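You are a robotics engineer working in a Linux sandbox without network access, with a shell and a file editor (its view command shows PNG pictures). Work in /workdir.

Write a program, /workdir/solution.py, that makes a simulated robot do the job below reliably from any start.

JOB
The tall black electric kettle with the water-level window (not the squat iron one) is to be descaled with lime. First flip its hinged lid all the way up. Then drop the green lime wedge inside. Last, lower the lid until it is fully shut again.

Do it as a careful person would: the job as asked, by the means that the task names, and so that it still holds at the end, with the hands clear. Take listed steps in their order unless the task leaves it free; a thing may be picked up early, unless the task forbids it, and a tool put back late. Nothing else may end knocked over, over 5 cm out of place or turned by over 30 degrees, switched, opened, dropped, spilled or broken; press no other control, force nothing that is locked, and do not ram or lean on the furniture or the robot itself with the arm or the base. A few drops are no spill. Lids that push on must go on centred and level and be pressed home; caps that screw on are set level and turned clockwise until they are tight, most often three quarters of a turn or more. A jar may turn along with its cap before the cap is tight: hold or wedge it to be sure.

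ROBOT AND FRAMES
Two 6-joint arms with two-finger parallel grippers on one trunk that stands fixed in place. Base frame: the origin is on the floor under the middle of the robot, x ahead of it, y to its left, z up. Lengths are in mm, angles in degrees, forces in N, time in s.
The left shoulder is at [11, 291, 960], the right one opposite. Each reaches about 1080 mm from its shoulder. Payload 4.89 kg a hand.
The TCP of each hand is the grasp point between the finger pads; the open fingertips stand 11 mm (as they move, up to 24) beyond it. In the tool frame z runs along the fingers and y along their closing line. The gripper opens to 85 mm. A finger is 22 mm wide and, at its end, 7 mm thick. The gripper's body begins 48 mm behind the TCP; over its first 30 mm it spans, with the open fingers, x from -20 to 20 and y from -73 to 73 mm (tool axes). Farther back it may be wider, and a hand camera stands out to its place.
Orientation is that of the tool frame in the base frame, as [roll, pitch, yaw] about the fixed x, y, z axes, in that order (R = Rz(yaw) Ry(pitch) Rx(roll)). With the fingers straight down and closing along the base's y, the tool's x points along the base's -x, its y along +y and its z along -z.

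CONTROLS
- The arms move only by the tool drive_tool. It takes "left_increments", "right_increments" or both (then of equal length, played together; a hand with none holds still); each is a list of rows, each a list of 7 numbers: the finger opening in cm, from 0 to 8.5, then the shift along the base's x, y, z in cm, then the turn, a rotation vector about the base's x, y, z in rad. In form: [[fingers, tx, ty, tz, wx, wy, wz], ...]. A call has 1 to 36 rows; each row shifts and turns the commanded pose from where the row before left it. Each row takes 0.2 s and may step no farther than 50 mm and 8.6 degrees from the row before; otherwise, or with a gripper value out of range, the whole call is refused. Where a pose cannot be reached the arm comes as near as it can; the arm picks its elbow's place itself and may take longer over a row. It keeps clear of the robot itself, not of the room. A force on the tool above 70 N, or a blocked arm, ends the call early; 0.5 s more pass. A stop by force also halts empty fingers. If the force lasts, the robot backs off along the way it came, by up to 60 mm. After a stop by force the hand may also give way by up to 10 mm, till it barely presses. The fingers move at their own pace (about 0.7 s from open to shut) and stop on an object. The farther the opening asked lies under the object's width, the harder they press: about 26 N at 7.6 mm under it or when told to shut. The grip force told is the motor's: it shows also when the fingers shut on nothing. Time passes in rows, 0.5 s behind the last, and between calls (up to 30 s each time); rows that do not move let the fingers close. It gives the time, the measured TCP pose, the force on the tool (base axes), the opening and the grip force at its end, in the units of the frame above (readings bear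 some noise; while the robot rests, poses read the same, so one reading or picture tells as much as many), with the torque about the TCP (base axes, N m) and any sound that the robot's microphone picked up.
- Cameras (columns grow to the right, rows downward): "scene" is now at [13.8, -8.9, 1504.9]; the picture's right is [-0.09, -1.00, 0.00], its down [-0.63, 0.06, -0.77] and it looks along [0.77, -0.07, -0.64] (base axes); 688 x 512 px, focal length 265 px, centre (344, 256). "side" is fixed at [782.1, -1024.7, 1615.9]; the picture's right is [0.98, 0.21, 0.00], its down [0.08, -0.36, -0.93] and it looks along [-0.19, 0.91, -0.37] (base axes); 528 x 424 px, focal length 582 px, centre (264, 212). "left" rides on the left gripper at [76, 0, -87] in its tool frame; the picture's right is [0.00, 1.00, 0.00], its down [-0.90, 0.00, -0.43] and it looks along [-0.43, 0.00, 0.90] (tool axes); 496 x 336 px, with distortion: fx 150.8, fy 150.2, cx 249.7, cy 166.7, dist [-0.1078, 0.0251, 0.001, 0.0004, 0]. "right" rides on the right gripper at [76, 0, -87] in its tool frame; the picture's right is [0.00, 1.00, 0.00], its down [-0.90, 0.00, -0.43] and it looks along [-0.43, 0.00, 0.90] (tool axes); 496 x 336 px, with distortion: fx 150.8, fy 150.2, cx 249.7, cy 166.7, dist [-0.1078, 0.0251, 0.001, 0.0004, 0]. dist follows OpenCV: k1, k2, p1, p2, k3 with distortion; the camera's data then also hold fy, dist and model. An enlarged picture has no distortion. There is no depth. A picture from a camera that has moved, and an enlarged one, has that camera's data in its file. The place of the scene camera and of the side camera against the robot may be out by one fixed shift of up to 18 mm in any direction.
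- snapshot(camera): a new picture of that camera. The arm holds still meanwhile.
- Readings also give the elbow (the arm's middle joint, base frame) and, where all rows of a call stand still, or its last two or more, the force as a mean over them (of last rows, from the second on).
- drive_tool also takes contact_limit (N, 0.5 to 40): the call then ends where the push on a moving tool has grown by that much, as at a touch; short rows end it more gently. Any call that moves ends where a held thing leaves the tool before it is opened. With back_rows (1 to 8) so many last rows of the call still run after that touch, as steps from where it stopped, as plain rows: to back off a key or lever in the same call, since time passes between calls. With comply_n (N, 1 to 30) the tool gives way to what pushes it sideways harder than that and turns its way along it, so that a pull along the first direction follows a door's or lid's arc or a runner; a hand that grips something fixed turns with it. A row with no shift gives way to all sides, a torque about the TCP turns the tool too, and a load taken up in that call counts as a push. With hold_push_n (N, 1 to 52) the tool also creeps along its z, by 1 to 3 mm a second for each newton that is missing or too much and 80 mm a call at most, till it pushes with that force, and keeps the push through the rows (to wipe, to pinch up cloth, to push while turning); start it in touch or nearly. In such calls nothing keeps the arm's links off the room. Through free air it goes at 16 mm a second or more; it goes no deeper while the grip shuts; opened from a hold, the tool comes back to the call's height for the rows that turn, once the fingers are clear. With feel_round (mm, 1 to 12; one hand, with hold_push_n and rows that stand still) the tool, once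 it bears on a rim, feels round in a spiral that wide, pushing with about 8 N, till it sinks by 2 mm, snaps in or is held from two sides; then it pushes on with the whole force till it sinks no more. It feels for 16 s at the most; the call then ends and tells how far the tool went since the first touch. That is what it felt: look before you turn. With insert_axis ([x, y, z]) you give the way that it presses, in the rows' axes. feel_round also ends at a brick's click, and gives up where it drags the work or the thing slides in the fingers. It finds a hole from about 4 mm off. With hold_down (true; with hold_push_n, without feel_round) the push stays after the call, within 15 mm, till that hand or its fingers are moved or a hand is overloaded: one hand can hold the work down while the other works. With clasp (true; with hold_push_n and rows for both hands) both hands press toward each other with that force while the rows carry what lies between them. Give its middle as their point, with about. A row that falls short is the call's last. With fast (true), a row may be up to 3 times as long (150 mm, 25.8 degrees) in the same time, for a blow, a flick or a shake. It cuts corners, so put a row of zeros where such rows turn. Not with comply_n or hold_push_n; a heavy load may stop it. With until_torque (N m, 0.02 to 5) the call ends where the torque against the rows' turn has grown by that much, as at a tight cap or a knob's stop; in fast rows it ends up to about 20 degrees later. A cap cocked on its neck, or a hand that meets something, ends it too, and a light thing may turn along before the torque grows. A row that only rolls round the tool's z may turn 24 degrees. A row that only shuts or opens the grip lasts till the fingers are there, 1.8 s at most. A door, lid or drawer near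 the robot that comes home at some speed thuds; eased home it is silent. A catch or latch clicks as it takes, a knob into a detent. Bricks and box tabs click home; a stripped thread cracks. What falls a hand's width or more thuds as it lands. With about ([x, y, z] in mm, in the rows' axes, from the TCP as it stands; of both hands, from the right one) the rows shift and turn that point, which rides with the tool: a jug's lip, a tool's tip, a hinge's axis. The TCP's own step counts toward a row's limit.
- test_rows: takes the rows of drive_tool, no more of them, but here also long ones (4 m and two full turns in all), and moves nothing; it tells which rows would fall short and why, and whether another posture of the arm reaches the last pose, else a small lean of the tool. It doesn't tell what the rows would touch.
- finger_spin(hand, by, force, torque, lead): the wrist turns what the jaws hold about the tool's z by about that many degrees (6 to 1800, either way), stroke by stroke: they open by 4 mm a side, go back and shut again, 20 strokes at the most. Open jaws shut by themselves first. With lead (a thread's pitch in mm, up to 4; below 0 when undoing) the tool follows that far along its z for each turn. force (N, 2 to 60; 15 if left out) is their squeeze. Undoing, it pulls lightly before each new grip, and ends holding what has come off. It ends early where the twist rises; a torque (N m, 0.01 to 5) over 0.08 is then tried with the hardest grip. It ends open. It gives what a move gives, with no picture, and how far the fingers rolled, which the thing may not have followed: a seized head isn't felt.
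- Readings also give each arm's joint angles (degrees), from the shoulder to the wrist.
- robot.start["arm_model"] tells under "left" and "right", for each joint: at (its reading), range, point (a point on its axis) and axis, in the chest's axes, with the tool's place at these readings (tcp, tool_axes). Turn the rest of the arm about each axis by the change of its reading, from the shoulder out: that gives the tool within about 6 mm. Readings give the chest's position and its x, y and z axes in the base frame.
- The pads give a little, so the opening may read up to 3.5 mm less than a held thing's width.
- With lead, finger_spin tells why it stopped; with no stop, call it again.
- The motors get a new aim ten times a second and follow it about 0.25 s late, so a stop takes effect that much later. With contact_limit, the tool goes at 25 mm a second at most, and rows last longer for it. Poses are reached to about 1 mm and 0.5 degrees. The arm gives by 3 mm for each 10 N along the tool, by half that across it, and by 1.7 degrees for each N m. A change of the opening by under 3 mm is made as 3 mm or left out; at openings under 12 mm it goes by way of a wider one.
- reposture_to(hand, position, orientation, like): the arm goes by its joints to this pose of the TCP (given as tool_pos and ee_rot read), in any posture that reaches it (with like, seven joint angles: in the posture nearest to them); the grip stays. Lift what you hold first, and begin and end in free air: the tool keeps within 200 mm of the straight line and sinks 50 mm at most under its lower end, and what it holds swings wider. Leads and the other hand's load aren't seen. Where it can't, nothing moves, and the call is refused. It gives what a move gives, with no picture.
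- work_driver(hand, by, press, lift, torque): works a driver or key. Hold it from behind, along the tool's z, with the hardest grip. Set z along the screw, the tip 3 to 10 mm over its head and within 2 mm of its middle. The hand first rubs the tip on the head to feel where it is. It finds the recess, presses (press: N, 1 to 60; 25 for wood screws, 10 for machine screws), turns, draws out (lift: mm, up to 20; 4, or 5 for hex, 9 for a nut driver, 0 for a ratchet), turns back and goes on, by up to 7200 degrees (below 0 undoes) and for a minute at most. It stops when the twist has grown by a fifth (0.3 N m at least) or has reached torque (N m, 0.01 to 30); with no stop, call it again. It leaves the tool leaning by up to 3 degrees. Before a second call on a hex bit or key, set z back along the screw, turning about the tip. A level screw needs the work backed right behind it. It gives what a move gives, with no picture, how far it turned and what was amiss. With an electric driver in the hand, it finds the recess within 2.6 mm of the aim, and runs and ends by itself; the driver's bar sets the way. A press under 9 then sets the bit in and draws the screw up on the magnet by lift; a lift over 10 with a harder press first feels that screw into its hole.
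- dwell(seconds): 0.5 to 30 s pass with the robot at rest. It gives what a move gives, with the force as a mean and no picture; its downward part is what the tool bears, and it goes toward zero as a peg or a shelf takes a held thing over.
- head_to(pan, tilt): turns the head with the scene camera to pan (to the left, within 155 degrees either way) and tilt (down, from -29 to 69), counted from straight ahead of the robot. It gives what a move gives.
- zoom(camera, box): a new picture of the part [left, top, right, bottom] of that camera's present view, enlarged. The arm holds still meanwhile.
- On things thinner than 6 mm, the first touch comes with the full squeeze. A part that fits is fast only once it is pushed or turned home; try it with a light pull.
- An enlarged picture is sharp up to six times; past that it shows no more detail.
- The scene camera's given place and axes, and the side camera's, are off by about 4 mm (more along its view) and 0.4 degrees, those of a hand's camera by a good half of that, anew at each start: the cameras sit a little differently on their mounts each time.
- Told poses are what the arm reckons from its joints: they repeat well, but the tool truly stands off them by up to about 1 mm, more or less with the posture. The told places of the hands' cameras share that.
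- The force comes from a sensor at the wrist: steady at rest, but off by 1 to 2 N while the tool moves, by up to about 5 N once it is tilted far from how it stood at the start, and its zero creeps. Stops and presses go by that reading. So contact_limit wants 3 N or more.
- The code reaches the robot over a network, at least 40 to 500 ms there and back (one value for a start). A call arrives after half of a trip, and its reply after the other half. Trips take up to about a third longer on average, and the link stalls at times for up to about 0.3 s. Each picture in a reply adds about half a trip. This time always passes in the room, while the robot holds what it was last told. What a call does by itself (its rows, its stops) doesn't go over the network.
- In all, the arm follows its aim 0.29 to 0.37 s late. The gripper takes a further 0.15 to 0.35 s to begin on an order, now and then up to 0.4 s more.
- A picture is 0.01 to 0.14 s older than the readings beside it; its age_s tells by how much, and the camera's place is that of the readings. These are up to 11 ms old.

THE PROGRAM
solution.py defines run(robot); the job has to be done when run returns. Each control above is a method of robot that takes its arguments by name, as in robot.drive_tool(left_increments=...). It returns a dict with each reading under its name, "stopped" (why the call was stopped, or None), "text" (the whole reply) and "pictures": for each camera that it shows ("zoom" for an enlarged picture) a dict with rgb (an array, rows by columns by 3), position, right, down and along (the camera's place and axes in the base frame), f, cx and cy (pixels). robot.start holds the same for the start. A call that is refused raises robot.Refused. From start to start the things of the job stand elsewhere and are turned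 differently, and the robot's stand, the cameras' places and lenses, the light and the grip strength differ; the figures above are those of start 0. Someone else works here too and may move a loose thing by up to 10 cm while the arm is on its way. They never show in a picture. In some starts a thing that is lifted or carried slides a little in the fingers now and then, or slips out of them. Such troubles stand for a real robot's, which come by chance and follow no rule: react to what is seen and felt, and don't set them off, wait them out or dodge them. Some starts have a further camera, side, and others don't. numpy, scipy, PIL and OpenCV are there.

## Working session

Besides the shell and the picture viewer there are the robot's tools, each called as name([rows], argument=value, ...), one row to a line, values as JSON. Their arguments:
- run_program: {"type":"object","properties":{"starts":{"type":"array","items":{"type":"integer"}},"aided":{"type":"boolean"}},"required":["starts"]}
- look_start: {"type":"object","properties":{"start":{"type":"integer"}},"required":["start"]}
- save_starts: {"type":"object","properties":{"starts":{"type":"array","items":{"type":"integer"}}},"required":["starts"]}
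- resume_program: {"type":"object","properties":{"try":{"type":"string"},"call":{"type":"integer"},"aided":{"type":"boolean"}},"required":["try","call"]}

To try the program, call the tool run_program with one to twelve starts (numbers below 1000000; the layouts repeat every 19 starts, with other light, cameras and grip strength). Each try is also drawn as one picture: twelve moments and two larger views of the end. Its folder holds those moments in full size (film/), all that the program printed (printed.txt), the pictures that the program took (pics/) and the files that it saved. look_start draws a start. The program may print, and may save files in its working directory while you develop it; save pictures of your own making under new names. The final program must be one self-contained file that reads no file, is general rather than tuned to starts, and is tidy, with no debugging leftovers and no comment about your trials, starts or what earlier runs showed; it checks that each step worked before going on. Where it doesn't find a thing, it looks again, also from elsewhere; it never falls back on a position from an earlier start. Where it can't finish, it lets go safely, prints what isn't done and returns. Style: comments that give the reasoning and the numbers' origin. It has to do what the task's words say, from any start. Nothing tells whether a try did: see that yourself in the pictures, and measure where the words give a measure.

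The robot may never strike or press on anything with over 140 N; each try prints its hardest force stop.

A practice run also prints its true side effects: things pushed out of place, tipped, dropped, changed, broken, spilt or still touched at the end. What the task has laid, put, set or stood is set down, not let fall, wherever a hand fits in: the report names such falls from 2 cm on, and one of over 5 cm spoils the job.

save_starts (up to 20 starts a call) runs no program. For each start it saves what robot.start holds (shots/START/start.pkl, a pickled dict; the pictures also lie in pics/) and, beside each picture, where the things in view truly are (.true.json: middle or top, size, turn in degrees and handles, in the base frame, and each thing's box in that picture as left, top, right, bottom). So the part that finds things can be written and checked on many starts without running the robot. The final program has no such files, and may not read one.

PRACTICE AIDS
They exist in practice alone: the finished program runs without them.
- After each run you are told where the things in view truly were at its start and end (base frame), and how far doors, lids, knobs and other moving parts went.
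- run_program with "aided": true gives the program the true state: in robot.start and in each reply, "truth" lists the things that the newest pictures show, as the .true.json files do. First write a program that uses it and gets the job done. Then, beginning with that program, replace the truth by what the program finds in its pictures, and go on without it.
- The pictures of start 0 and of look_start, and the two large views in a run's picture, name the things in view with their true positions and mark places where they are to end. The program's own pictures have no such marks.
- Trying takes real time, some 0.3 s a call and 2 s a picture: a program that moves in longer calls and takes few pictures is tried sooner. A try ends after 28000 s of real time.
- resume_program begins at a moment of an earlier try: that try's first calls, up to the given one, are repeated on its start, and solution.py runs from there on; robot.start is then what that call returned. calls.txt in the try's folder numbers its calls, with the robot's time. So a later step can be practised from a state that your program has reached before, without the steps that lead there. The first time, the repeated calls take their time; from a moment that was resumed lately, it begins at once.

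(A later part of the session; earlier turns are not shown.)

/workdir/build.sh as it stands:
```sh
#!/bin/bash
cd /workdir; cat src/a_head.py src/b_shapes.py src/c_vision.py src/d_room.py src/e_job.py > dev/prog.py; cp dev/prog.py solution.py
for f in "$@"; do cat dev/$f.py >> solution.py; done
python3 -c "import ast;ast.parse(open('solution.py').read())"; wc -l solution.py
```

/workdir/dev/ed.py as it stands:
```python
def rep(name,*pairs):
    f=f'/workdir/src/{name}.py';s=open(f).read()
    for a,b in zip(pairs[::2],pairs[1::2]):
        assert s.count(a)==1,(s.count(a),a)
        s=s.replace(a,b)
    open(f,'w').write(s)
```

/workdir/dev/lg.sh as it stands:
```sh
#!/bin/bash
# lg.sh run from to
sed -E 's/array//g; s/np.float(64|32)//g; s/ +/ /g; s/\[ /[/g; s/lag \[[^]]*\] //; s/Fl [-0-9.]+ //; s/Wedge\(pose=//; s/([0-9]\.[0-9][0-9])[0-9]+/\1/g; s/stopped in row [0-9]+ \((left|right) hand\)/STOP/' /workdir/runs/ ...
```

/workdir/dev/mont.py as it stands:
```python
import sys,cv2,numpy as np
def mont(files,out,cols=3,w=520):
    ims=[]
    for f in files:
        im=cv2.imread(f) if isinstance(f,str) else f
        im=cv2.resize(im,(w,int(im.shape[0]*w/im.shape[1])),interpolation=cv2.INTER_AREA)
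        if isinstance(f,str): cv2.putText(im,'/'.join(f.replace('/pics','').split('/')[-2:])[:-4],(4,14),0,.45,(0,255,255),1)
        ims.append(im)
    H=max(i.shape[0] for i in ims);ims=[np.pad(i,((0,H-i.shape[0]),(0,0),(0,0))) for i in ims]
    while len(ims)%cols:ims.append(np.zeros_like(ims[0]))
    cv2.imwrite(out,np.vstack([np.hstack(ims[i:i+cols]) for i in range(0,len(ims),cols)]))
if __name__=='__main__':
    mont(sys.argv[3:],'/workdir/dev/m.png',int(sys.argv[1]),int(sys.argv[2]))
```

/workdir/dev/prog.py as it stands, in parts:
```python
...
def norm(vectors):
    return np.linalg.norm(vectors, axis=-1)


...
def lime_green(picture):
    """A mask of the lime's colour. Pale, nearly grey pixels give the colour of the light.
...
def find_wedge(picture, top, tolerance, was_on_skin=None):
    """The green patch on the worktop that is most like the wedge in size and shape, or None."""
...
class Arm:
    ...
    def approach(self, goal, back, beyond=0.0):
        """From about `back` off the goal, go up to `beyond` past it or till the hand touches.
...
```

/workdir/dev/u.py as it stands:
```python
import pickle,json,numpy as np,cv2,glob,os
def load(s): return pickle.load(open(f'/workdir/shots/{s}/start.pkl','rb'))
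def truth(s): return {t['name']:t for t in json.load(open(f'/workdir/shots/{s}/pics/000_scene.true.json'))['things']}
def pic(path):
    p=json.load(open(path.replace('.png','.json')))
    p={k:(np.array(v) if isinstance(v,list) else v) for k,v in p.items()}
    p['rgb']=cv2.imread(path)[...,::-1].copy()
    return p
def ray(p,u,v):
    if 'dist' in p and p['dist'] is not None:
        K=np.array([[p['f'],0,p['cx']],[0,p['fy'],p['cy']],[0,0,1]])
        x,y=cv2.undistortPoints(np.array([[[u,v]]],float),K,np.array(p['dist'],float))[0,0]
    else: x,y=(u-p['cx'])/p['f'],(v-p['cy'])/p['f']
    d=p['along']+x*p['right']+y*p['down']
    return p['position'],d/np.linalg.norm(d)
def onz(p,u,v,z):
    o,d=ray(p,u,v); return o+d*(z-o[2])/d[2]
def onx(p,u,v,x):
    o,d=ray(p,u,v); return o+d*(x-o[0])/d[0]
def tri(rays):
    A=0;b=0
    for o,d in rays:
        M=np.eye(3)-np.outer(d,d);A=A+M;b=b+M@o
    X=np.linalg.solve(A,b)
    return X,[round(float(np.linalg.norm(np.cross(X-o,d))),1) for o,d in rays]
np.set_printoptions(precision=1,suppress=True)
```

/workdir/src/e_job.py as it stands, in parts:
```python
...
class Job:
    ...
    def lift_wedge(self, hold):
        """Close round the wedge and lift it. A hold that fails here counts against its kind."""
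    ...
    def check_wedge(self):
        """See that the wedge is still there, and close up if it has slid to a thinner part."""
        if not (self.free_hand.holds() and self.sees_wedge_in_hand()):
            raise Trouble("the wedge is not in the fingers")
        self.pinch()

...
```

run_program(starts=[58,112,67])

```text
start 58: the program ran to its end; ended at 645 s after 323 calls; force stops 0; side effects: none; picture: runs/027_start58/film.png
truly, at the start (base frame, mm): kettle lid middle [871.0, 15.0, 1130.0], turned to -0.0 degrees (shut 0.0, open 82.0); lime wedge middle [623.0, 79.0, 928.0], turned -104.0 degrees; kettle middle [870.0, -13.0, 1029.0], turned -90.0 degrees
truly, at the end (base frame, mm): kettle lid middle [869.0, 15.0, 1130.0], turned to -0.0 degrees (shut 0.0, open 82.0); lime wedge middle [815.0, 42.0, 950.0], turned -119.0 degrees; kettle middle [869.0, -13.0, 1029.0], turned -90.0 degrees; large front burner knob middle [446.0, 390.0, 803.0], turned to 0.0 degrees (shut 0.0, open 170.0); burner cap middle [669.0, 464.0, 924.0], turned -90.0 degrees
truly, parts that move: kettle lid turns from 0 (shut) to 82 (open) degrees: -0 at the start, -0 to 82 on the way, -0 at the end; large front burner knob turns from 0 (shut) to 170 (open) degrees: 0 at the start, 0 to 0 on the way, 0 at the end; kettle switch turns from 0 (shut) to 14 (open) degrees: 0 at the start, 0 to 0 on the way, 0 at the end; cooker wall switch slides from 0 (shut) to 16 (open) mm: 16 at the start, 16 to 16 on the way, 16 at the end; iron kettle handle turns from -105 (shut) to 105 (open) degrees: -0 at the start, -0 to -0 on the way, -0 at the end; pan drawer slides from 0 (shut) to 400 (open) mm: 0 at the start, 0 to 0 on the way, 0 at the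 end
kettle at [870.4  16.5 915.3   0.6]
done: find the kettle
spout felt +0.1 mm from where it was seen
done: flip the lid up
  seen [-246.   57.    0.   74.] False
  got 49.9 13.4 lean [-0.  0. -1.]
put 70 230 100 40
  seen [122. 235.   0. 135.] False
  trouble the wedge is no longer under the hand
  seen [121. 236.   0. 137.] False
  trouble the wedge is no longer under the hand
  seen [113. 238.   0. 261.] False
  trouble the wedge is no longer under the hand
  seen [113. 238.   0. 261.] False
  trouble the wedge is no longer under the hand
  seen [123. 236.   0. 139.] False
  trouble the wedge is no longer under the hand
  seen [124. 236.   0. 146.] False
  got 49.6 15.6 lean [ 0.3 -0.  -1. ]
put -30 250 20 40
  seen [-24. 190.   0. 196.] False
  got 49.6 13.4 lean [ 0. -0. -1.]
  trouble no clear way for the left hand to [ 742. -116. 1039.]
  seen [-175.  118.    0.   40.] False
  got 49.9 13.9 lean [-0. -0. -1.]
put -150 -30 70 4
  seen [-149.  -35.    0.   66.] False
  got 50.9 8.0 lean [ 0. -0. -1.]
put -110 60 140 40
done: drop the wedge in
lid pressed with 21 N, a click
done: shut the lid
done: clear the hands

start 112: the program ran to its end; ended at 714 s after 380 calls; force stops 0; side effects: none; picture: runs/027_start112/film.png
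truly, at the start (base frame, mm): kettle lid middle [871.0, -36.0, 1130.0], turned to -0.0 degrees (shut 0.0, open 82.0); lime wedge middle [886.0, 109.0, 928.0], turned 142.0 degrees; kettle middle [870.0, -64.0, 1029.0], turned -90.0 degrees
truly, at the end (base frame, mm): kettle lid middle [871.0, -35.0, 1130.0], turned to -0.0 degrees (shut 0.0, open 82.0); lime wedge middle [885.0, -43.0, 958.0], turned 49.0 degrees; kettle middle [871.0, -63.0, 1029.0], turned -89.0 degrees; large front burner knob middle [446.0, 340.0, 803.0], turned to 0.0 degrees (shut 0.0, open 170.0); burner cap middle [669.0, 414.0, 924.0], turned -90.0 degrees
truly, parts that move: kettle lid turns from 0 (shut) to 82 (open) degrees: -0 at the start, -0 to 82 on the way, -0 at the end; large front burner knob turns from 0 (shut) to 170 (open) degrees: 0 at the start, 0 to 0 on the way, 0 at the end; kettle switch turns from 0 (shut) to 14 (open) degrees: 0 at the start, 0 to 0.3 on the way, 0 at the end; cooker wall switch slides from 0 (shut) to 16 (open) mm: 16 at the start, 16 to 16 on the way, 16 at the end; iron kettle handle turns from -105 (shut) to 105 (open) degrees: -0 at the start, -0 to -0 on the way, -0 at the end; pan drawer slides from 0 (shut) to 400 (open) mm: 0 at the start, 0 to 0 on the way, 0 at the end
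kettle at [866.8 -30.3 912.3   0.8]
done: find the kettle
spout felt +2.8 mm from where it was seen
done: flip the lid up
  seen [  9. 141.   0. -37.] False
  got 46.0 13.6 lean [ 0.1 -0.1 -1. ]
put -125 25 90 4
  seen [-121.   13.    0.  104.] False
  trouble stopped in row 3 (left hand): the held thing left the tool; the commanded pose is now the measured one
  seen [-115.   17.    0.   89.] False
  got 48.4 12.2 lean [ 0.5  0.  -0.9]
put -30 250 20 4
  seen [-37. 231.   0. 195.] False
  got 49.1 14.0 lean [-0.  0. -1.]
put 0 128 0 4
  seen [-17. 117.   0. 245.] False
  trouble stopped in row 3 (left hand): the held thing left the tool; the commanded pose is now the measured one
  seen [-19. 106.   0. 272.] False
  got 23.8 11.8 lean [-0.1 -0.5 -0.9]
put 60 130 90 4
  seen [ 46. 134.   0. 267.] False
  trouble stopped in row 4 (left hand): the held thing left the tool; the commanded pose is now the measured one
  seen [ 49. 131.   0. 279.] False
  got 21.1 16.7 lean [ 0.  -0.5 -0.9]
  trouble no clear way for the left hand to [ 721. -174. 1010.]
done: drop the wedge in
lid pressed with 18 N, a click
done: shut the lid
done: clear the hands

start 67: the program ran to its end; ended at 1009 s after 475 calls; force stops 0; side effects: none; picture: runs/027_start67/film.png
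truly, at the start (base frame, mm): kettle lid middle [821.0, -36.0, 1130.0], turned to -0.0 degrees (shut 0.0, open 82.0); lime wedge middle [637.0, 53.0, 928.0], turned 45.0 degrees; kettle middle [820.0, -64.0, 1029.0], turned -90.0 degrees
truly, at the end (base frame, mm): kettle lid middle [820.0, -36.0, 1130.0], turned to -0.0 degrees (shut 0.0, open 82.0); lime wedge middle [774.0, -37.0, 955.0], turned -56.0 degrees; kettle middle [820.0, -64.0, 1029.0], turned -90.0 degrees; burner cap middle [619.0, 414.0, 924.0], turned -90.0 degrees; large front burner knob middle [396.0, 340.0, 803.0], turned to 0.0 degrees (shut 0.0, open 170.0)
truly, parts that move: kettle lid turns from 0 (shut) to 82 (open) degrees: -0 at the start, -0 to 82 on the way, -0 at the end; large front burner knob turns from 0 (shut) to 170 (open) degrees: 0 at the start, 0 to 0 on the way, 0 at the end; kettle switch turns from 0 (shut) to 14 (open) degrees: 0 at the start, 0 to 0 on the way, 0 at the end; iron kettle handle turns from -105 (shut) to 105 (open) degrees: -0 at the start, -0 to -0 on the way, -0 at the end; cooker wall switch slides from 0 (shut) to 16 (open) mm: 16 at the start, 16 to 16 on the way, 16 at the end; pan drawer slides from 0 (shut) to 400 (open) mm: 0 at the start, 0 to 0 on the way, 0 at the end
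kettle at [821.  -31.8 915.8  -0. ]
done: find the kettle
spout felt +0.5 mm from where it was seen
done: flip the lid up
  seen [-185.   85.    0.  224.] False
  got 50.3 8.3 lean [-0.  0. -1.]
put -75 100 40 4
  seen [-73.  95.   0. 291.] False
  trouble the wedge is not in the fingers
  seen [-65.  88.   0. 305.] False
  got 23.1 19.2 lean [ 0.2 -0.5 -0.9]
put -130 -140 0 40
  seen [-147. -199.    0.  289.] True
  got 48.3 10.7 lean [ 0.1 -0.2 -1. ]
put -30 250 20 40
  seen [-67. 268.   0. 388.] True
  trouble the hand does not get down round the wedge
  seen [-67. 268.   0. 208.] True
  trouble the hand does not get down round the wedge
  seen [-67. 268.   0. 388.] True
  trouble the hand does not get down round the wedge
  seen [-68. 268.   0. 208.] True
  trouble the hand does not get down round the wedge
  seen [-67. 268.   0.  28.] True
  trouble the hand does not get down round the wedge
  seen [-68. 268.   0. 208.] True
  trouble the hand does not get down round the wedge
done: drop the wedge in
lid pressed with 24 N, a click
done: shut the lid
done: clear the hands
```

```bash
cd /workdir; dev/lg.sh 027_start58 '.' 'ZZZ' | awk '/pick_wedge/{n++} n==2||n==4' | grep -v "^ [0-9.]* r" | head -30; echo ....; dev/lg.sh 027_start67 '.' 'ZZZ' | awk '/pick_wedge/{n++} n==5' | grep -v "find_w" | head -24| cut -c1-110; cd dev; cat > t10.py <<'EOF'
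from t1 import *
ims=[]
for run,c,n in (('027_start58',(990,250),3),('027_start67',(753,236),3)):
  k=0
  for f in sorted(glob.glob(f'../runs/{run}/pics/*left.png')):
    p=pic(f)
    if p['position'][2]<1130 and p['along'][2]<-.5 and norm(p['position'][:2]-c)<190:
        k+=1
        if run[-2:]=='58' and k not in(1,3,4): continue
        if run[-2:]=='67' and k not in(5,6,8): continue
        im=p['rgb'][...,::-1].copy();m=lime_green(p).astype(np.uint8)
        cv2.drawContours(im,cv2.findContours(m,cv2.RETR_EXTERNAL,1)[0],-1,(255,0,0),1);ims.append(im);print(f,find_wedge(p,915,99))
mont(ims,'m.png',3,496)
EOF
python3 t10.py
```

```text
> pick_wedge 
 = wedge_grip (90, ([996. , 256.5, 932.7]), [0.35, 0.36, -0.87], (0.0))
 151.8 l 31 [971. 231. 994.] F [-1.1 -1.5 0.7] gap 76.5 0.5 
 ~ find_wedge None
> let_go 
> search_wedge 
> park 
 159.4 l 31 [350.4 400. 1219.6] F [0.5 0.1 0.1] gap 76.5 0.0 
 ~ find_wedge ([1011.5, 273.6, 927.2, 243.5]), on_skin=False, misfit=(2.12))
 ~ find_wedge ([999.1, 268.7, 927.2, 138.1]), on_skin=False, misfit=(3.27))
> pick_wedge 
 = wedge_grip (90, ([977.4, 256. , 931.4]), [0.26, -0.04, -0.97], (0.0))
 191.8 l 29 [958.7 259. 998.3] F [0.5 -0.4 0. ] gap 76.5 0.1 
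 ~ find_wedge ([998.1, 253.9, 915.4, 270.7]), on_skin=False, misfit=(3.76))
 = wedge_grip (90, ([991.9, 253.8, 931.4]), [0.26, 0.0, -0.97], (0.0))
 193.7 l 2 [973.8 253.3 999.6] F [0. 0.2 -0.4] gap 76.5 0.0 
 ~ find_wedge None
> let_go 
> search_wedge 
> park 
 201.2 l 30 [350.2 400.4 1220.1] F [0.2 0.5 0.6] gap 76.5 0.1 
 ~ find_wedge ([1002.3, 277.7, 927.2, 78.2]), on_skin=False, misfit=(2.23))
 ~ find_wedge ([991.1, 271. , 927.2, 261.8]), on_skin=False, misfit=(1.61))
....
> pick_wedge 
 = wedge_grip (90, ([753.8, 234.7, 929.8]), [0.0, -0.0, -1.0], (0.0))
 329.6 l 21 [753.2 234.7 1000.1] F [0.1 0.1 0.3] gap 76.2 0.0 
 = wedge_grip (90, ([757.5, 238.7, 929.8]), [0.0, -0.0, -1.0], (0.0))
 331.8 l 2 [758. 239.1 999.7] F [-0.1 -0.2 -0.1] gap 76.2 0.0 
 335.8 l 21 [757.6 238.7 959.7] F [0.2 -0.1 0.7] gap 76.2 0.5 STOP: the force on the tool changed 
 = approach -29.93
 338.3 l 8 [757.2 238.8 1028.8] F [0.2 0.1 -0.6] gap 76.2 0.0 
 = wedge_grip (90, ([752.6, 244.1, 932.2]), [-0.16, 0.2, -0.97], (0.0))
 340.1 l 3 [763.4 229.7 1000. ] F [-0.4 0.7 -0.2] gap 76.2 0.0 
 344.2 l 21 [758.8 237.9 961.1] F [-0.4 -0.2 0.9] gap 76.2 0.2 STOP: the force on the tool changed 
 = approach -30.21
 346.7 l 8 [769.2 223.6 1029.2] F [-0.3 0.1 -0.8] gap 76.2 0.0 
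 = wedge_grip (90, ([752.7, 244.4, 933.5]), [-0.29, 0.41, -0.87], (0.0))
 348.5 l 3 [772.3 216.1 993.6] F [-0.3 0. -0.1] gap 76.2 0.0 
 352.6 l 21 [762.6 232.2 959.2] F [-1.2 -0.7 0.7] gap 76.2 0.0 STOP: the force on the tool changed 
 = approach -30.12
 355.1 l 8 [783.7 203.2 1019.7] F [0. 0.1 -1. ] gap 76.2 0.0 
 = wedge_grip (90, ([755.4, 240.5, 940.4]), [0.03, 0.32, -0.95], (0.19))
 358.4 l 10 [752.6 219. 1006.4] F [0.4 0.3 -0.2] gap 76.2 0.1 
 363.3 l 21 [755.2 236.4 950.9] F [-0.1 -0.4 0.7] gap 76.5 0.6 STOP: the force on the tool changed 
 = approach -11.21
 365.6 l 7 [752.5 213.8 1017.3] F [-0.2 0. -0.4] gap 76.2 0.0 
 = wedge_grip (90, ([755. , 241.3, 940.4]), [-0.3, 0.1, -0.95], (-0.19))
../runs/027_start58/pics/112_left.png Wedge(pose=array([998.8, 259. , 915. , 266.2]), on_skin=False, misfit=np.float64(4.217496526959741))
../runs/027_start58/pics/123_left.png Wedge(pose=array([993.1, 248.2, 915. , 142.1]), on_skin=False, misfit=np.float64(4.446201084155722))
../runs/027_start58/pics/131_left.png Wedge(pose=array([998.5, 253.8, 915. , 270.7]), on_skin=False, misfit=np.float64(3.7809767886895425))
../runs/027_start67/pics/207_left.png Wedge(pose=array([757.4, 237.7, 915. ,  36.3]), on_skin=False, misfit=np.float64(0.7837549523666097))
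../runs/027_start67/pics/209_left.png Wedge(pose=array([756.9, 238. , 915. ,  37.2]), on_skin=False, misfit=np.float64(0.6843835968524651))
../runs/027_start67/pics/218_left.png Wedge(pose=array([758.4, 237. , 915. , 390. ]), on_skin=True, misfit=np.float64(1.0874428402180742))
```

View /workdir/dev/m.png

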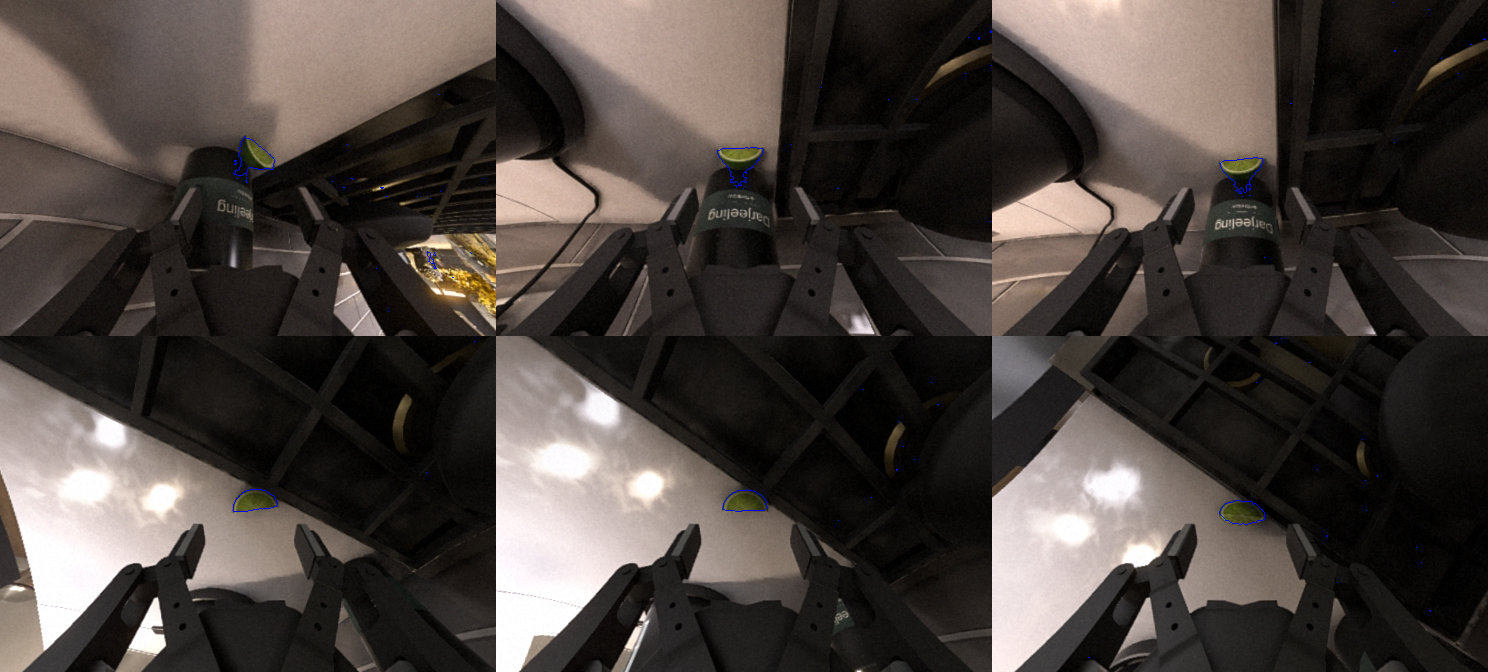

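```bash
cd /workdir/dev; cat > e11.py <<'EOF'
from ed import rep
rep('e_job',
'self.kettle.top, 4, wedge.on_skin)','self.kettle.top, 5, wedge.on_skin)',
'''            if arm.approach(goal, back, beyond=8) > -5:
                return self.lift_wedge(hold)
''','''            self.misses[hold] += 1      # till it has worked
            if arm.approach(goal, back, beyond=8) > -5:
                self.lift_wedge(hold)
                self.misses[hold] -= 1
                return
''',
'''        """Close round the wedge and lift it. A hold that fails here counts against its kind."""
        arm = self.free_hand
        self.misses[hold] += 1
''','''        arm = self.free_hand
''',
'''        self.check_wedge()
        self.misses[hold] -= 1
''','''        self.check_wedge()
''',
'# how often each hold has failed to lift it','# how often each hold on the wedge has failed')
EOF
python3 e11.py; cd ..; ./build.sh stress hook
```

```text
1132 solution.py
```

run_program(starts=[58,112,67,77,80])

```text
start 58: the program ran to its end; ended at 477 s after 255 calls; force stops 0; side effects: lime wedge on the floor; picture: runs/028_start58/film.png
truly, at the start (base frame, mm): kettle lid middle [871.0, 15.0, 1130.0], turned to -0.0 degrees (shut 0.0, open 82.0); lime wedge middle [623.0, 79.0, 928.0], turned -104.0 degrees; kettle middle [870.0, -13.0, 1029.0], turned -90.0 degrees
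truly, at the end (base frame, mm): kettle lid middle [871.0, -35.0, 1187.0], turned to 82.0 degrees (shut 0.0, open 82.0); lime wedge middle [-184.0, 310.0, 13.0], turned 132.0 degrees; kettle middle [870.0, -13.0, 1029.0], turned -90.0 degrees; large front burner knob middle [446.0, 390.0, 803.0], turned to 0.0 degrees (shut 0.0, open 170.0); burner cap middle [669.0, 464.0, 924.0], turned -90.0 degrees
truly, parts that move: kettle lid turns from 0 (shut) to 82 (open) degrees: -0 at the start, -0 to 82 on the way, 82 at the end; large front burner knob turns from 0 (shut) to 170 (open) degrees: 0 at the start, 0 to 0 on the way, 0 at the end; kettle switch turns from 0 (shut) to 14 (open) degrees: 0 at the start, 0 to 0 on the way, 0 at the end; iron kettle handle turns from -105 (shut) to 105 (open) degrees: -0 at the start, -0 to -0 on the way, -0 at the end; cooker wall switch slides from 0 (shut) to 16 (open) mm: 16 at the start, 16 to 16 on the way, 16 at the end; pan drawer slides from 0 (shut) to 400 (open) mm: 0 at the start, 0 to 0 on the way, 0 at the end
kettle at [870.1  16.1 915.3   0.7]
done: find the kettle
spout felt +0.1 mm from where it was seen
done: flip the lid up
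  seen [-247.   57.    0.   73.] False
  got 23.0 10.3 lean [ 0. -0. -1.]
put 60 130 90 4
  seen [ 59. 125.   0.  90.] False
  got 22.7 10.0 lean [ 0.  -0.5 -0.9]
put -110 60 140 40
  seen [-107.   77.    0.  137.] False
  trouble stopped in row 2 (left hand): the held thing left the tool; the commanded pose is now the measured one
  NOT FOUND
drop the wedge in: the wedge is nowhere in sight
drop the wedge in: the wedge is nowhere in sight
drop the wedge in: the wedge is nowhere in sight
drop the wedge in: the wedge is nowhere in sight
drop the wedge in: the wedge is nowhere in sight
drop the wedge in: the wedge is nowhere in sight
drop the wedge in: the wedge is nowhere in sight
drop the wedge in: the wedge is nowhere in sight
done: clear the hands
NOT DONE: drop the wedge in; shut the lid

start 112: the program ran to its end; ended at 523 s after 277 calls; force stops 0; side effects: none; picture: runs/028_start112/film.png
truly, at the start (base frame, mm): kettle lid middle [871.0, -36.0, 1130.0], turned to -0.0 degrees (shut 0.0, open 82.0); lime wedge middle [886.0, 109.0, 928.0], turned 142.0 degrees; kettle middle [870.0, -64.0, 1029.0], turned -90.0 degrees
truly, at the end (base frame, mm): kettle lid middle [871.0, -30.0, 1130.0], turned to -0.0 degrees (shut 0.0, open 82.0); lime wedge middle [853.0, 8.0, 951.0], turned 5.0 degrees; kettle middle [871.0, -58.0, 1029.0], turned -89.0 degrees; large front burner knob middle [446.0, 340.0, 803.0], turned to 0.0 degrees (shut 0.0, open 170.0); burner cap middle [669.0, 414.0, 924.0], turned -90.0 degrees
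truly, parts that move: kettle lid turns from 0 (shut) to 82 (open) degrees: -0 at the start, -0 to 82 on the way, -0 at the end; large front burner knob turns from 0 (shut) to 170 (open) degrees: 0 at the start, 0 to 0 on the way, 0 at the end; kettle switch turns from 0 (shut) to 14 (open) degrees: 0 at the start, 0 to 0 on the way, 0 at the end; cooker wall switch slides from 0 (shut) to 16 (open) mm: 16 at the start, 16 to 16 on the way, 16 at the end; iron kettle handle turns from -105 (shut) to 105 (open) degrees: -0 at the start, -0 to -0 on the way, -0 at the end; pan drawer slides from 0 (shut) to 400 (open) mm: 0 at the start, 0 to 0 on the way, 0 at the end
kettle at [866.2 -30.5 912.7   0.9]
done: find the kettle
spout felt +2.6 mm from where it was seen
done: flip the lid up
  seen [ 10. 141.   0. -37.] False
  got 22.6 9.3 lean [ 0.2 -0.2 -1. ]
put 60 130 90 4
  seen [ 46. 129.   0. 266.] False
  got 18.7 17.3 lean [ 0.2 -0.3 -0.9]
put -75 100 40 40
  seen [-86. 113.   0. 228.] False
  got 19.5 10.8 lean [-0.  -0.3 -0.9]
put -300 -100 30 40
  seen [-306.  -81.    0.  247.] False
  got 22.6 11.6 lean [ 0.  0. -1.]
put 70 230 100 40
  seen [ 49. 232.   0. 148.] False
  got 21.1 16.5 lean [ 0.2 -0.1 -1. ]
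put -125 25 90 4
done: drop the wedge in
lid pressed with 17 N, a click
done: shut the lid
done: clear the hands

start 67: the program ran to its end; ended at 522 s after 266 calls; force stops 0; side effects: none; picture: runs/028_start67/film.png
truly, at the start (base frame, mm): kettle lid middle [821.0, -36.0, 1130.0], turned to -0.0 degrees (shut 0.0, open 82.0); lime wedge middle [637.0, 53.0, 928.0], turned 45.0 degrees; kettle middle [820.0, -64.0, 1029.0], turned -90.0 degrees
truly, at the end (base frame, mm): kettle lid middle [821.0, -37.0, 1130.0], turned to -0.0 degrees (shut 0.0, open 82.0); lime wedge middle [833.0, -38.0, 955.0], turned 156.0 degrees; kettle middle [820.0, -65.0, 1029.0], turned -90.0 degrees; burner cap middle [619.0, 414.0, 924.0], turned -90.0 degrees; large front burner knob middle [396.0, 340.0, 803.0], turned to 0.0 degrees (shut 0.0, open 170.0)
truly, parts that move: kettle lid turns from 0 (shut) to 82 (open) degrees: -0 at the start, -0 to 82 on the way, -0 at the end; large front burner knob turns from 0 (shut) to 170 (open) degrees: 0 at the start, 0 to 0 on the way, 0 at the end; kettle switch turns from 0 (shut) to 14 (open) degrees: 0 at the start, 0 to 0 on the way, 0 at the end; iron kettle handle turns from -105 (shut) to 105 (open) degrees: -0 at the start, -0 to -0 on the way, -0 at the end; cooker wall switch slides from 0 (shut) to 16 (open) mm: 16 at the start, 16 to 16 on the way, 16 at the end; pan drawer slides from 0 (shut) to 400 (open) mm: 0 at the start, 0 to 0 on the way, 0 at the end
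kettle at [821.  -32.1 915.8  -0. ]
done: find the kettle
spout felt +0.6 mm from where it was seen
done: flip the lid up
  seen [-185.   85.    0.  224.] False
  got 22.4 15.2 lean [-0. -0. -1.]
put -125 25 90 40
  seen [-114.   57.    0.   50.] False
  got 22.4 14.6 lean [ 0.3  0.4 -0.9]
put -75 100 40 40
  seen [-88.  99.   0.  86.] True
  got 50.3 10.5 lean [-0.1 -0.3 -0.9]
put 70 230 100 40
  seen [ 77. 246.   0. -55.] True
  got 26.5 18.0 lean [-0.  0. -1.]
put -300 -100 30 4
  seen [-302. -101.    0.  210.] True
  got 26.5 18.8 lean [ 0.  0. -1.]
put -110 60 140 40
done: drop the wedge in
lid pressed with 20 N, a click
done: shut the lid
done: clear the hands

start 77: the program ran to its end; ended at 533 s after 267 calls; force stops 0; side effects: none; picture: runs/028_start77/film.png
truly, at the start (base frame, mm): kettle lid middle [871.0, 14.0, 1130.0], turned to -0.0 degrees (shut 0.0, open 82.0); lime wedge middle [623.0, 79.0, 928.0], turned -104.0 degrees; kettle middle [870.0, -14.0, 1029.0], turned -90.0 degrees
truly, at the end (base frame, mm): kettle lid middle [869.0, 15.0, 1130.0], turned to -0.0 degrees (shut 0.0, open 82.0); lime wedge middle [868.0, 74.0, 951.0], turned 1.0 degrees; kettle middle [868.0, -13.0, 1029.0], turned -90.0 degrees; large front burner knob middle [446.0, 390.0, 803.0], turned to 0.0 degrees (shut 0.0, open 170.0); burner cap middle [669.0, 464.0, 924.0], turned -90.0 degrees
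truly, parts that move: kettle lid turns from 0 (shut) to 82 (open) degrees: -0 at the start, -0 to 82 on the way, -0 at the end; large front burner knob turns from 0 (shut) to 170 (open) degrees: 0 at the start, 0 to 0 on the way, 0 at the end; kettle switch turns from 0 (shut) to 14 (open) degrees: 0 at the start, 0 to 0 on the way, 0 at the end; cooker wall switch slides from 0 (shut) to 16 (open) mm: 16 at the start, 16 to 16 on the way, 16 at the end; iron kettle handle turns from -105 (shut) to 105 (open) degrees: -0 at the start, -0 to -0 on the way, -0 at the end; pan drawer slides from 0 (shut) to 400 (open) mm: 0 at the start, 0 to 0 on the way, 0 at the end
kettle at [869.9  19.2 916.5   0.5]
done: find the kettle
spout felt -0.7 mm from where it was seen
done: flip the lid up
  seen [-245.   60.    0.   74.] False
  got 23.1 10.6 lean [-0.  0. -1.]
put -30 250 20 4
  seen [-32. 249.   0.  18.] False
  got 23.1 10.7 lean [-0.  0. -1.]
put -125 25 90 40
  seen [-139.   37.    0.  213.] False
  got 23.1 10.5 lean [ 0. -0. -1.]
put -75 100 40 40
  seen [-65.  89.   0. 219.] False
  got 49.2 13.2 lean [ 0.3 -0.4 -0.9]
put 0 128 0 40
  seen [  4. 145.   0. 199.] False
  got 20.8 14.0 lean [ 0.1 -0.2 -1. ]
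put 60 130 90 40
done: drop the wedge in
lid pressed with 16 N, a click
done: shut the lid
done: clear the hands

start 80: the program ran to its end; ended at 872 s after 462 calls; force stops 0; side effects: none; picture: runs/028_start80/film.png
truly, at the start (base frame, mm): kettle lid middle [870.0, -86.0, 1130.0], turned to -0.0 degrees (shut 0.0, open 82.0); lime wedge middle [682.0, 65.0, 928.0], turned -107.0 degrees; kettle middle [870.0, -114.0, 1029.0], turned -90.0 degrees
truly, at the end (base frame, mm): kettle lid middle [871.0, -137.0, 1187.0], turned to 81.8 degrees (shut 0.0, open 82.0); lime wedge middle [555.0, 330.0, 917.0], turned -49.0 degrees; kettle middle [872.0, -115.0, 1029.0], turned -93.0 degrees; burner cap middle [669.0, 364.0, 924.0], turned -90.0 degrees; large front burner knob middle [446.0, 290.0, 803.0], turned to 0.0 degrees (shut 0.0, open 170.0); kettle burner knob middle [446.0, 517.0, 803.0], turned to 0.0 degrees (shut 0.0, open 170.0)
truly, parts that move: kettle lid turns from 0 (shut) to 82 (open) degrees: -0 at the start, -0 to 82 on the way, 81.8 at the end; large front burner knob turns from 0 (shut) to 170 (open) degrees: 0 at the start, 0 to 0 on the way, 0 at the end; kettle burner knob turns from 0 (shut) to 170 (open) degrees: 0 at the start, 0 to 0 on the way, 0 at the end; kettle switch turns from 0 (shut) to 14 (open) degrees: 0 at the start, 0 to 0 on the way, 0 at the end; iron kettle handle turns from -105 (shut) to 105 (open) degrees: -0 at the start, -0 to -0 on the way, 0 at the end; cooker wall switch slides from 0 (shut) to 16 (open) mm: 16 at the start, 16 to 16 on the way, 16 at the end; pan drawer slides from 0 (shut) to 400 (open) mm: 0 at the start, 0 to 0 on the way, 0 at the end; oven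 dial turns from 0 (shut) to 270 (open) degrees: 0 at the start, 0 to 0 on the way, 0 at the end
kettle at [870.5 -83.1 914.2   0.3]
done: find the kettle
spout felt +0.7 mm from where it was seen
done: flip the lid up
  seen [-188.  145.    0.   70.] False
  got 23.2 11.8 lean [ 0. -0. -1.]
put 60 130 90 40
  seen [ 56.  91.   0. 261.] True
  trouble the wedge is no longer under the hand
  seen [ 56.  91.   0. 261.] True
  trouble the wedge is no longer under the hand
  seen [ 56.  91.   0. 261.] True
  trouble the wedge is no longer under the hand
  seen [ 56.  91.   0. 261.] True
  trouble the wedge is no longer under the hand
  seen [ 54.  93.   0. 263.] True
  trouble stopped in row 5 (left hand): the held thing left the tool; the commanded pose is now the measured one
  seen [ 44. 101.   0. 247.] True
  got 27.2 12.0 lean [ 0.2 -0.3 -0.9]
put -110 60 140 40
  seen [-198.   57.    0.  131.] False
  got 23.2 11.3 lean [-0.  0. -1.]
put -300 -100 30 4
  seen [-300. -106.    0.   24.] False
  trouble stopped in row 1 (left hand): the held thing left the tool; the commanded pose is now the measured one
drop the wedge in: stopped in row 16 (left hand): the held thing left the tool; the commanded pose is now the measured one
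  seen [-227.  -19.    0.    9.] False
  got 50.8 8.0 lean [ 0. -0. -1.]
put -30 250 20 4
  seen [-31. 248.   0.  16.] False
  got 50.0 13.4 lean [ 0. -0. -1.]
put 0 128 0 40
drop the wedge in: the wedge is not in the fingers
drop the wedge in: stopped in row 17 (left hand): the held thing left the tool; the commanded pose is now the measured one
drop the wedge in: the hand does not get down round the wedge
drop the wedge in: the hand does not get down round the wedge
drop the wedge in: the hand does not get down round the wedge
drop the wedge in: the hand does not get down round the wedge
drop the wedge in: the hand does not get down round the wedge
done: clear the hands
NOT DONE: drop the wedge in; shut the lid
```

```bash
cd /workdir && ls && cat build.sh && wc -l src/* && cat src/a_head* src/b_shapes*
```

```text
build.sh
dev
pics
runs
shots
solution.py
src
start0
#!/bin/bash
cd /workdir; cat src/a_head.py src/b_shapes.py src/c_vision.py src/d_room.py src/e_job.py > dev/prog.py; cp dev/prog.py solution.py
for f in "$@"; do cat dev/$f.py >> solution.py; done
python3 -c "import ast;ast.parse(open('solution.py').read())"; wc -l solution.py
   45 src/a_head.py
   70 src/b_shapes.py
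  241 src/c_vision.py
  304 src/d_room.py
  406 src/e_job.py
 1066 total
"""Descale the electric kettle: flip its lid up, drop the lime wedge in, shut the lid.

The lid's catch holds more than the kettle weighs, so one hand presses on the spout while the
other takes the lid's knob and swings it about the hinge. The first hand then fetches the wedge
and lets it go in the kettle's mouth, and the second lowers the lid and presses it home.

Things are found by fitting their known shapes to the pictures. Lengths are in mm, angles in
degrees and forces in N; places are in the base frame unless a comment names another.
"""
import collections
import itertools

import cv2
import numpy as np
from scipy import ndimage, optimize
from scipy.spatial import cKDTree
from scipy.spatial.transform import Rotation

X, Y, UP = np.eye(3)


class Trouble(Exception):
    """A step did not work out; the text says what was seen or felt."""


def turn(axis, degrees):
    return Rotation.from_rotvec(np.asarray(axis, float) * np.radians(degrees)).as_matrix()


def rotvec(matrix):
    return Rotation.from_matrix(matrix).as_rotvec()


def norm(vectors):
    return np.linalg.norm(vectors, axis=-1)


def pointing(yaw, pitch):
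    """The tool's axes with the fingers `pitch` below level, heading `yaw`, closing level.

    The hand's camera is then underneath, which keeps the last joint near the middle of its range.
    """
    return turn(UP, yaw) @ turn(Y, pitch + 90)


# ---------------------------------------------------------------------------------------- shapes
# The kettle's own frame has its origin on the worktop under its axis, x along the hinge and y
# toward the spout. Its sizes were triangulated from close pictures of the hand cameras.
RIM = 211.0                             # height of the rim
HINGE = np.array([0.0, -61.0, 215.0])
KNOB = np.array([0.0, 14.0, 238.0])     # middle of the knob's head, lid shut
KNOB_WIDTH = 24.0
LID_UP = 82.0                           # where the lid meets its stop
WINDOW_BEARING = 165.0                  # of the water-level window, from x
LIME = np.array([27.0, 26.0, 26.0])     # half axes of the whole fruit
SECTOR = 72.0                           # the wedge is a fifth of it


def ring(radius, z, y=0.0, n=40):
    a = np.linspace(0, 2 * np.pi, n, endpoint=False)
    return np.c_[radius * np.cos(a), y + radius * np.sin(a), np.full(n, z)]


def tube(a, b, radius):
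    """A rod with round ends."""
    ball = np.vstack([ring(radius * np.cos(e), radius * np.sin(e), n=12)
                      for e in np.radians(range(-75, 76, 30))])
    return np.vstack([ball + a, ball + b])


def body_radius(z):
    return np.interp(z, [16, RIM], [79.5, 59])


def lid_parts(angle):
    """The domed lid, cut off straight at the spout, and its knob, swung up by `angle`."""
    dome = np.vstack([ring(59, 213), ring(57, 217), ring(40, 222), ring(15, 225)])
    dome[:, 1] = np.minimum(dome[:, 1], 42)
    knob = np.vstack([ring(r, z, KNOB[1], 16) for r, z in ((9, 231), (12, 234), (12, 240), (8, 243))])
    return [(part - HINGE) @ turn(X, angle).T + HINGE for part in (dome, knob)]


def kettle_parts(lid=0.0):
    """Convex point sets whose union is the kettle on its base."""
    base = np.vstack([ring(89, 0), ring(89, 24)])
    body = np.vstack([ring(body_radius(z), z) for z in (16, RIM)])
    spout = np.array([[-8, 79, RIM], [8, 79, RIM], [-30, 52, RIM], [30, 52, RIM], [0, 62, 182]])
    switch = np.array(list(itertools.product((90, 126), (-12, 12), (35, 39)))) @ turn(UP, 210).T
    grip = np.array([[0, y, z] for y, z in ((-62, 194), (-97, 197), (-112, 193), (-123, 177),
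                                            (-128, 84), (-120, 67), (-106, 59), (-76, 52))])
    handle = [tube(a, b, 11) for a, b in zip(grip, grip[1:])]
    return [base, body, spout, switch, *handle, *lid_parts(lid)]


def window_line(offset=0.0):
    """Points up the middle of the water-level window, or `offset` to one side of it."""
    z = np.linspace(60, 145, 12)
    r = body_radius(z) + 1.5
    a = np.radians(WINDOW_BEARING) + offset / r
    return np.c_[r * np.cos(a), r * np.sin(a), z]


def wedge_points(on_skin):
    """The wedge about its middle on the worktop, long in x: on a cut face, or rocking on its skin."""
    a, b = np.meshgrid(np.radians(np.linspace(0, 180, 25)), np.radians(np.linspace(0, SECTOR, 9)))
    points = np.c_[np.cos(a).ravel(), (np.sin(a) * np.cos(b)).ravel(), (np.sin(a) * np.sin(b)).ravel()]
    points = points * LIME @ turn(X, 270 - SECTOR / 2 if on_skin else 0).T
    return points - [0, (points[:, 1].min() + points[:, 1].max()) / 2, points[:, 2].min()]


def placed(points, pose):
    """Points of a thing's own frame in the base frame; a pose is (x, y, z, yaw)."""
    return np.asarray(points, float) @ turn(UP, pose[3]).T + pose[:3]
```

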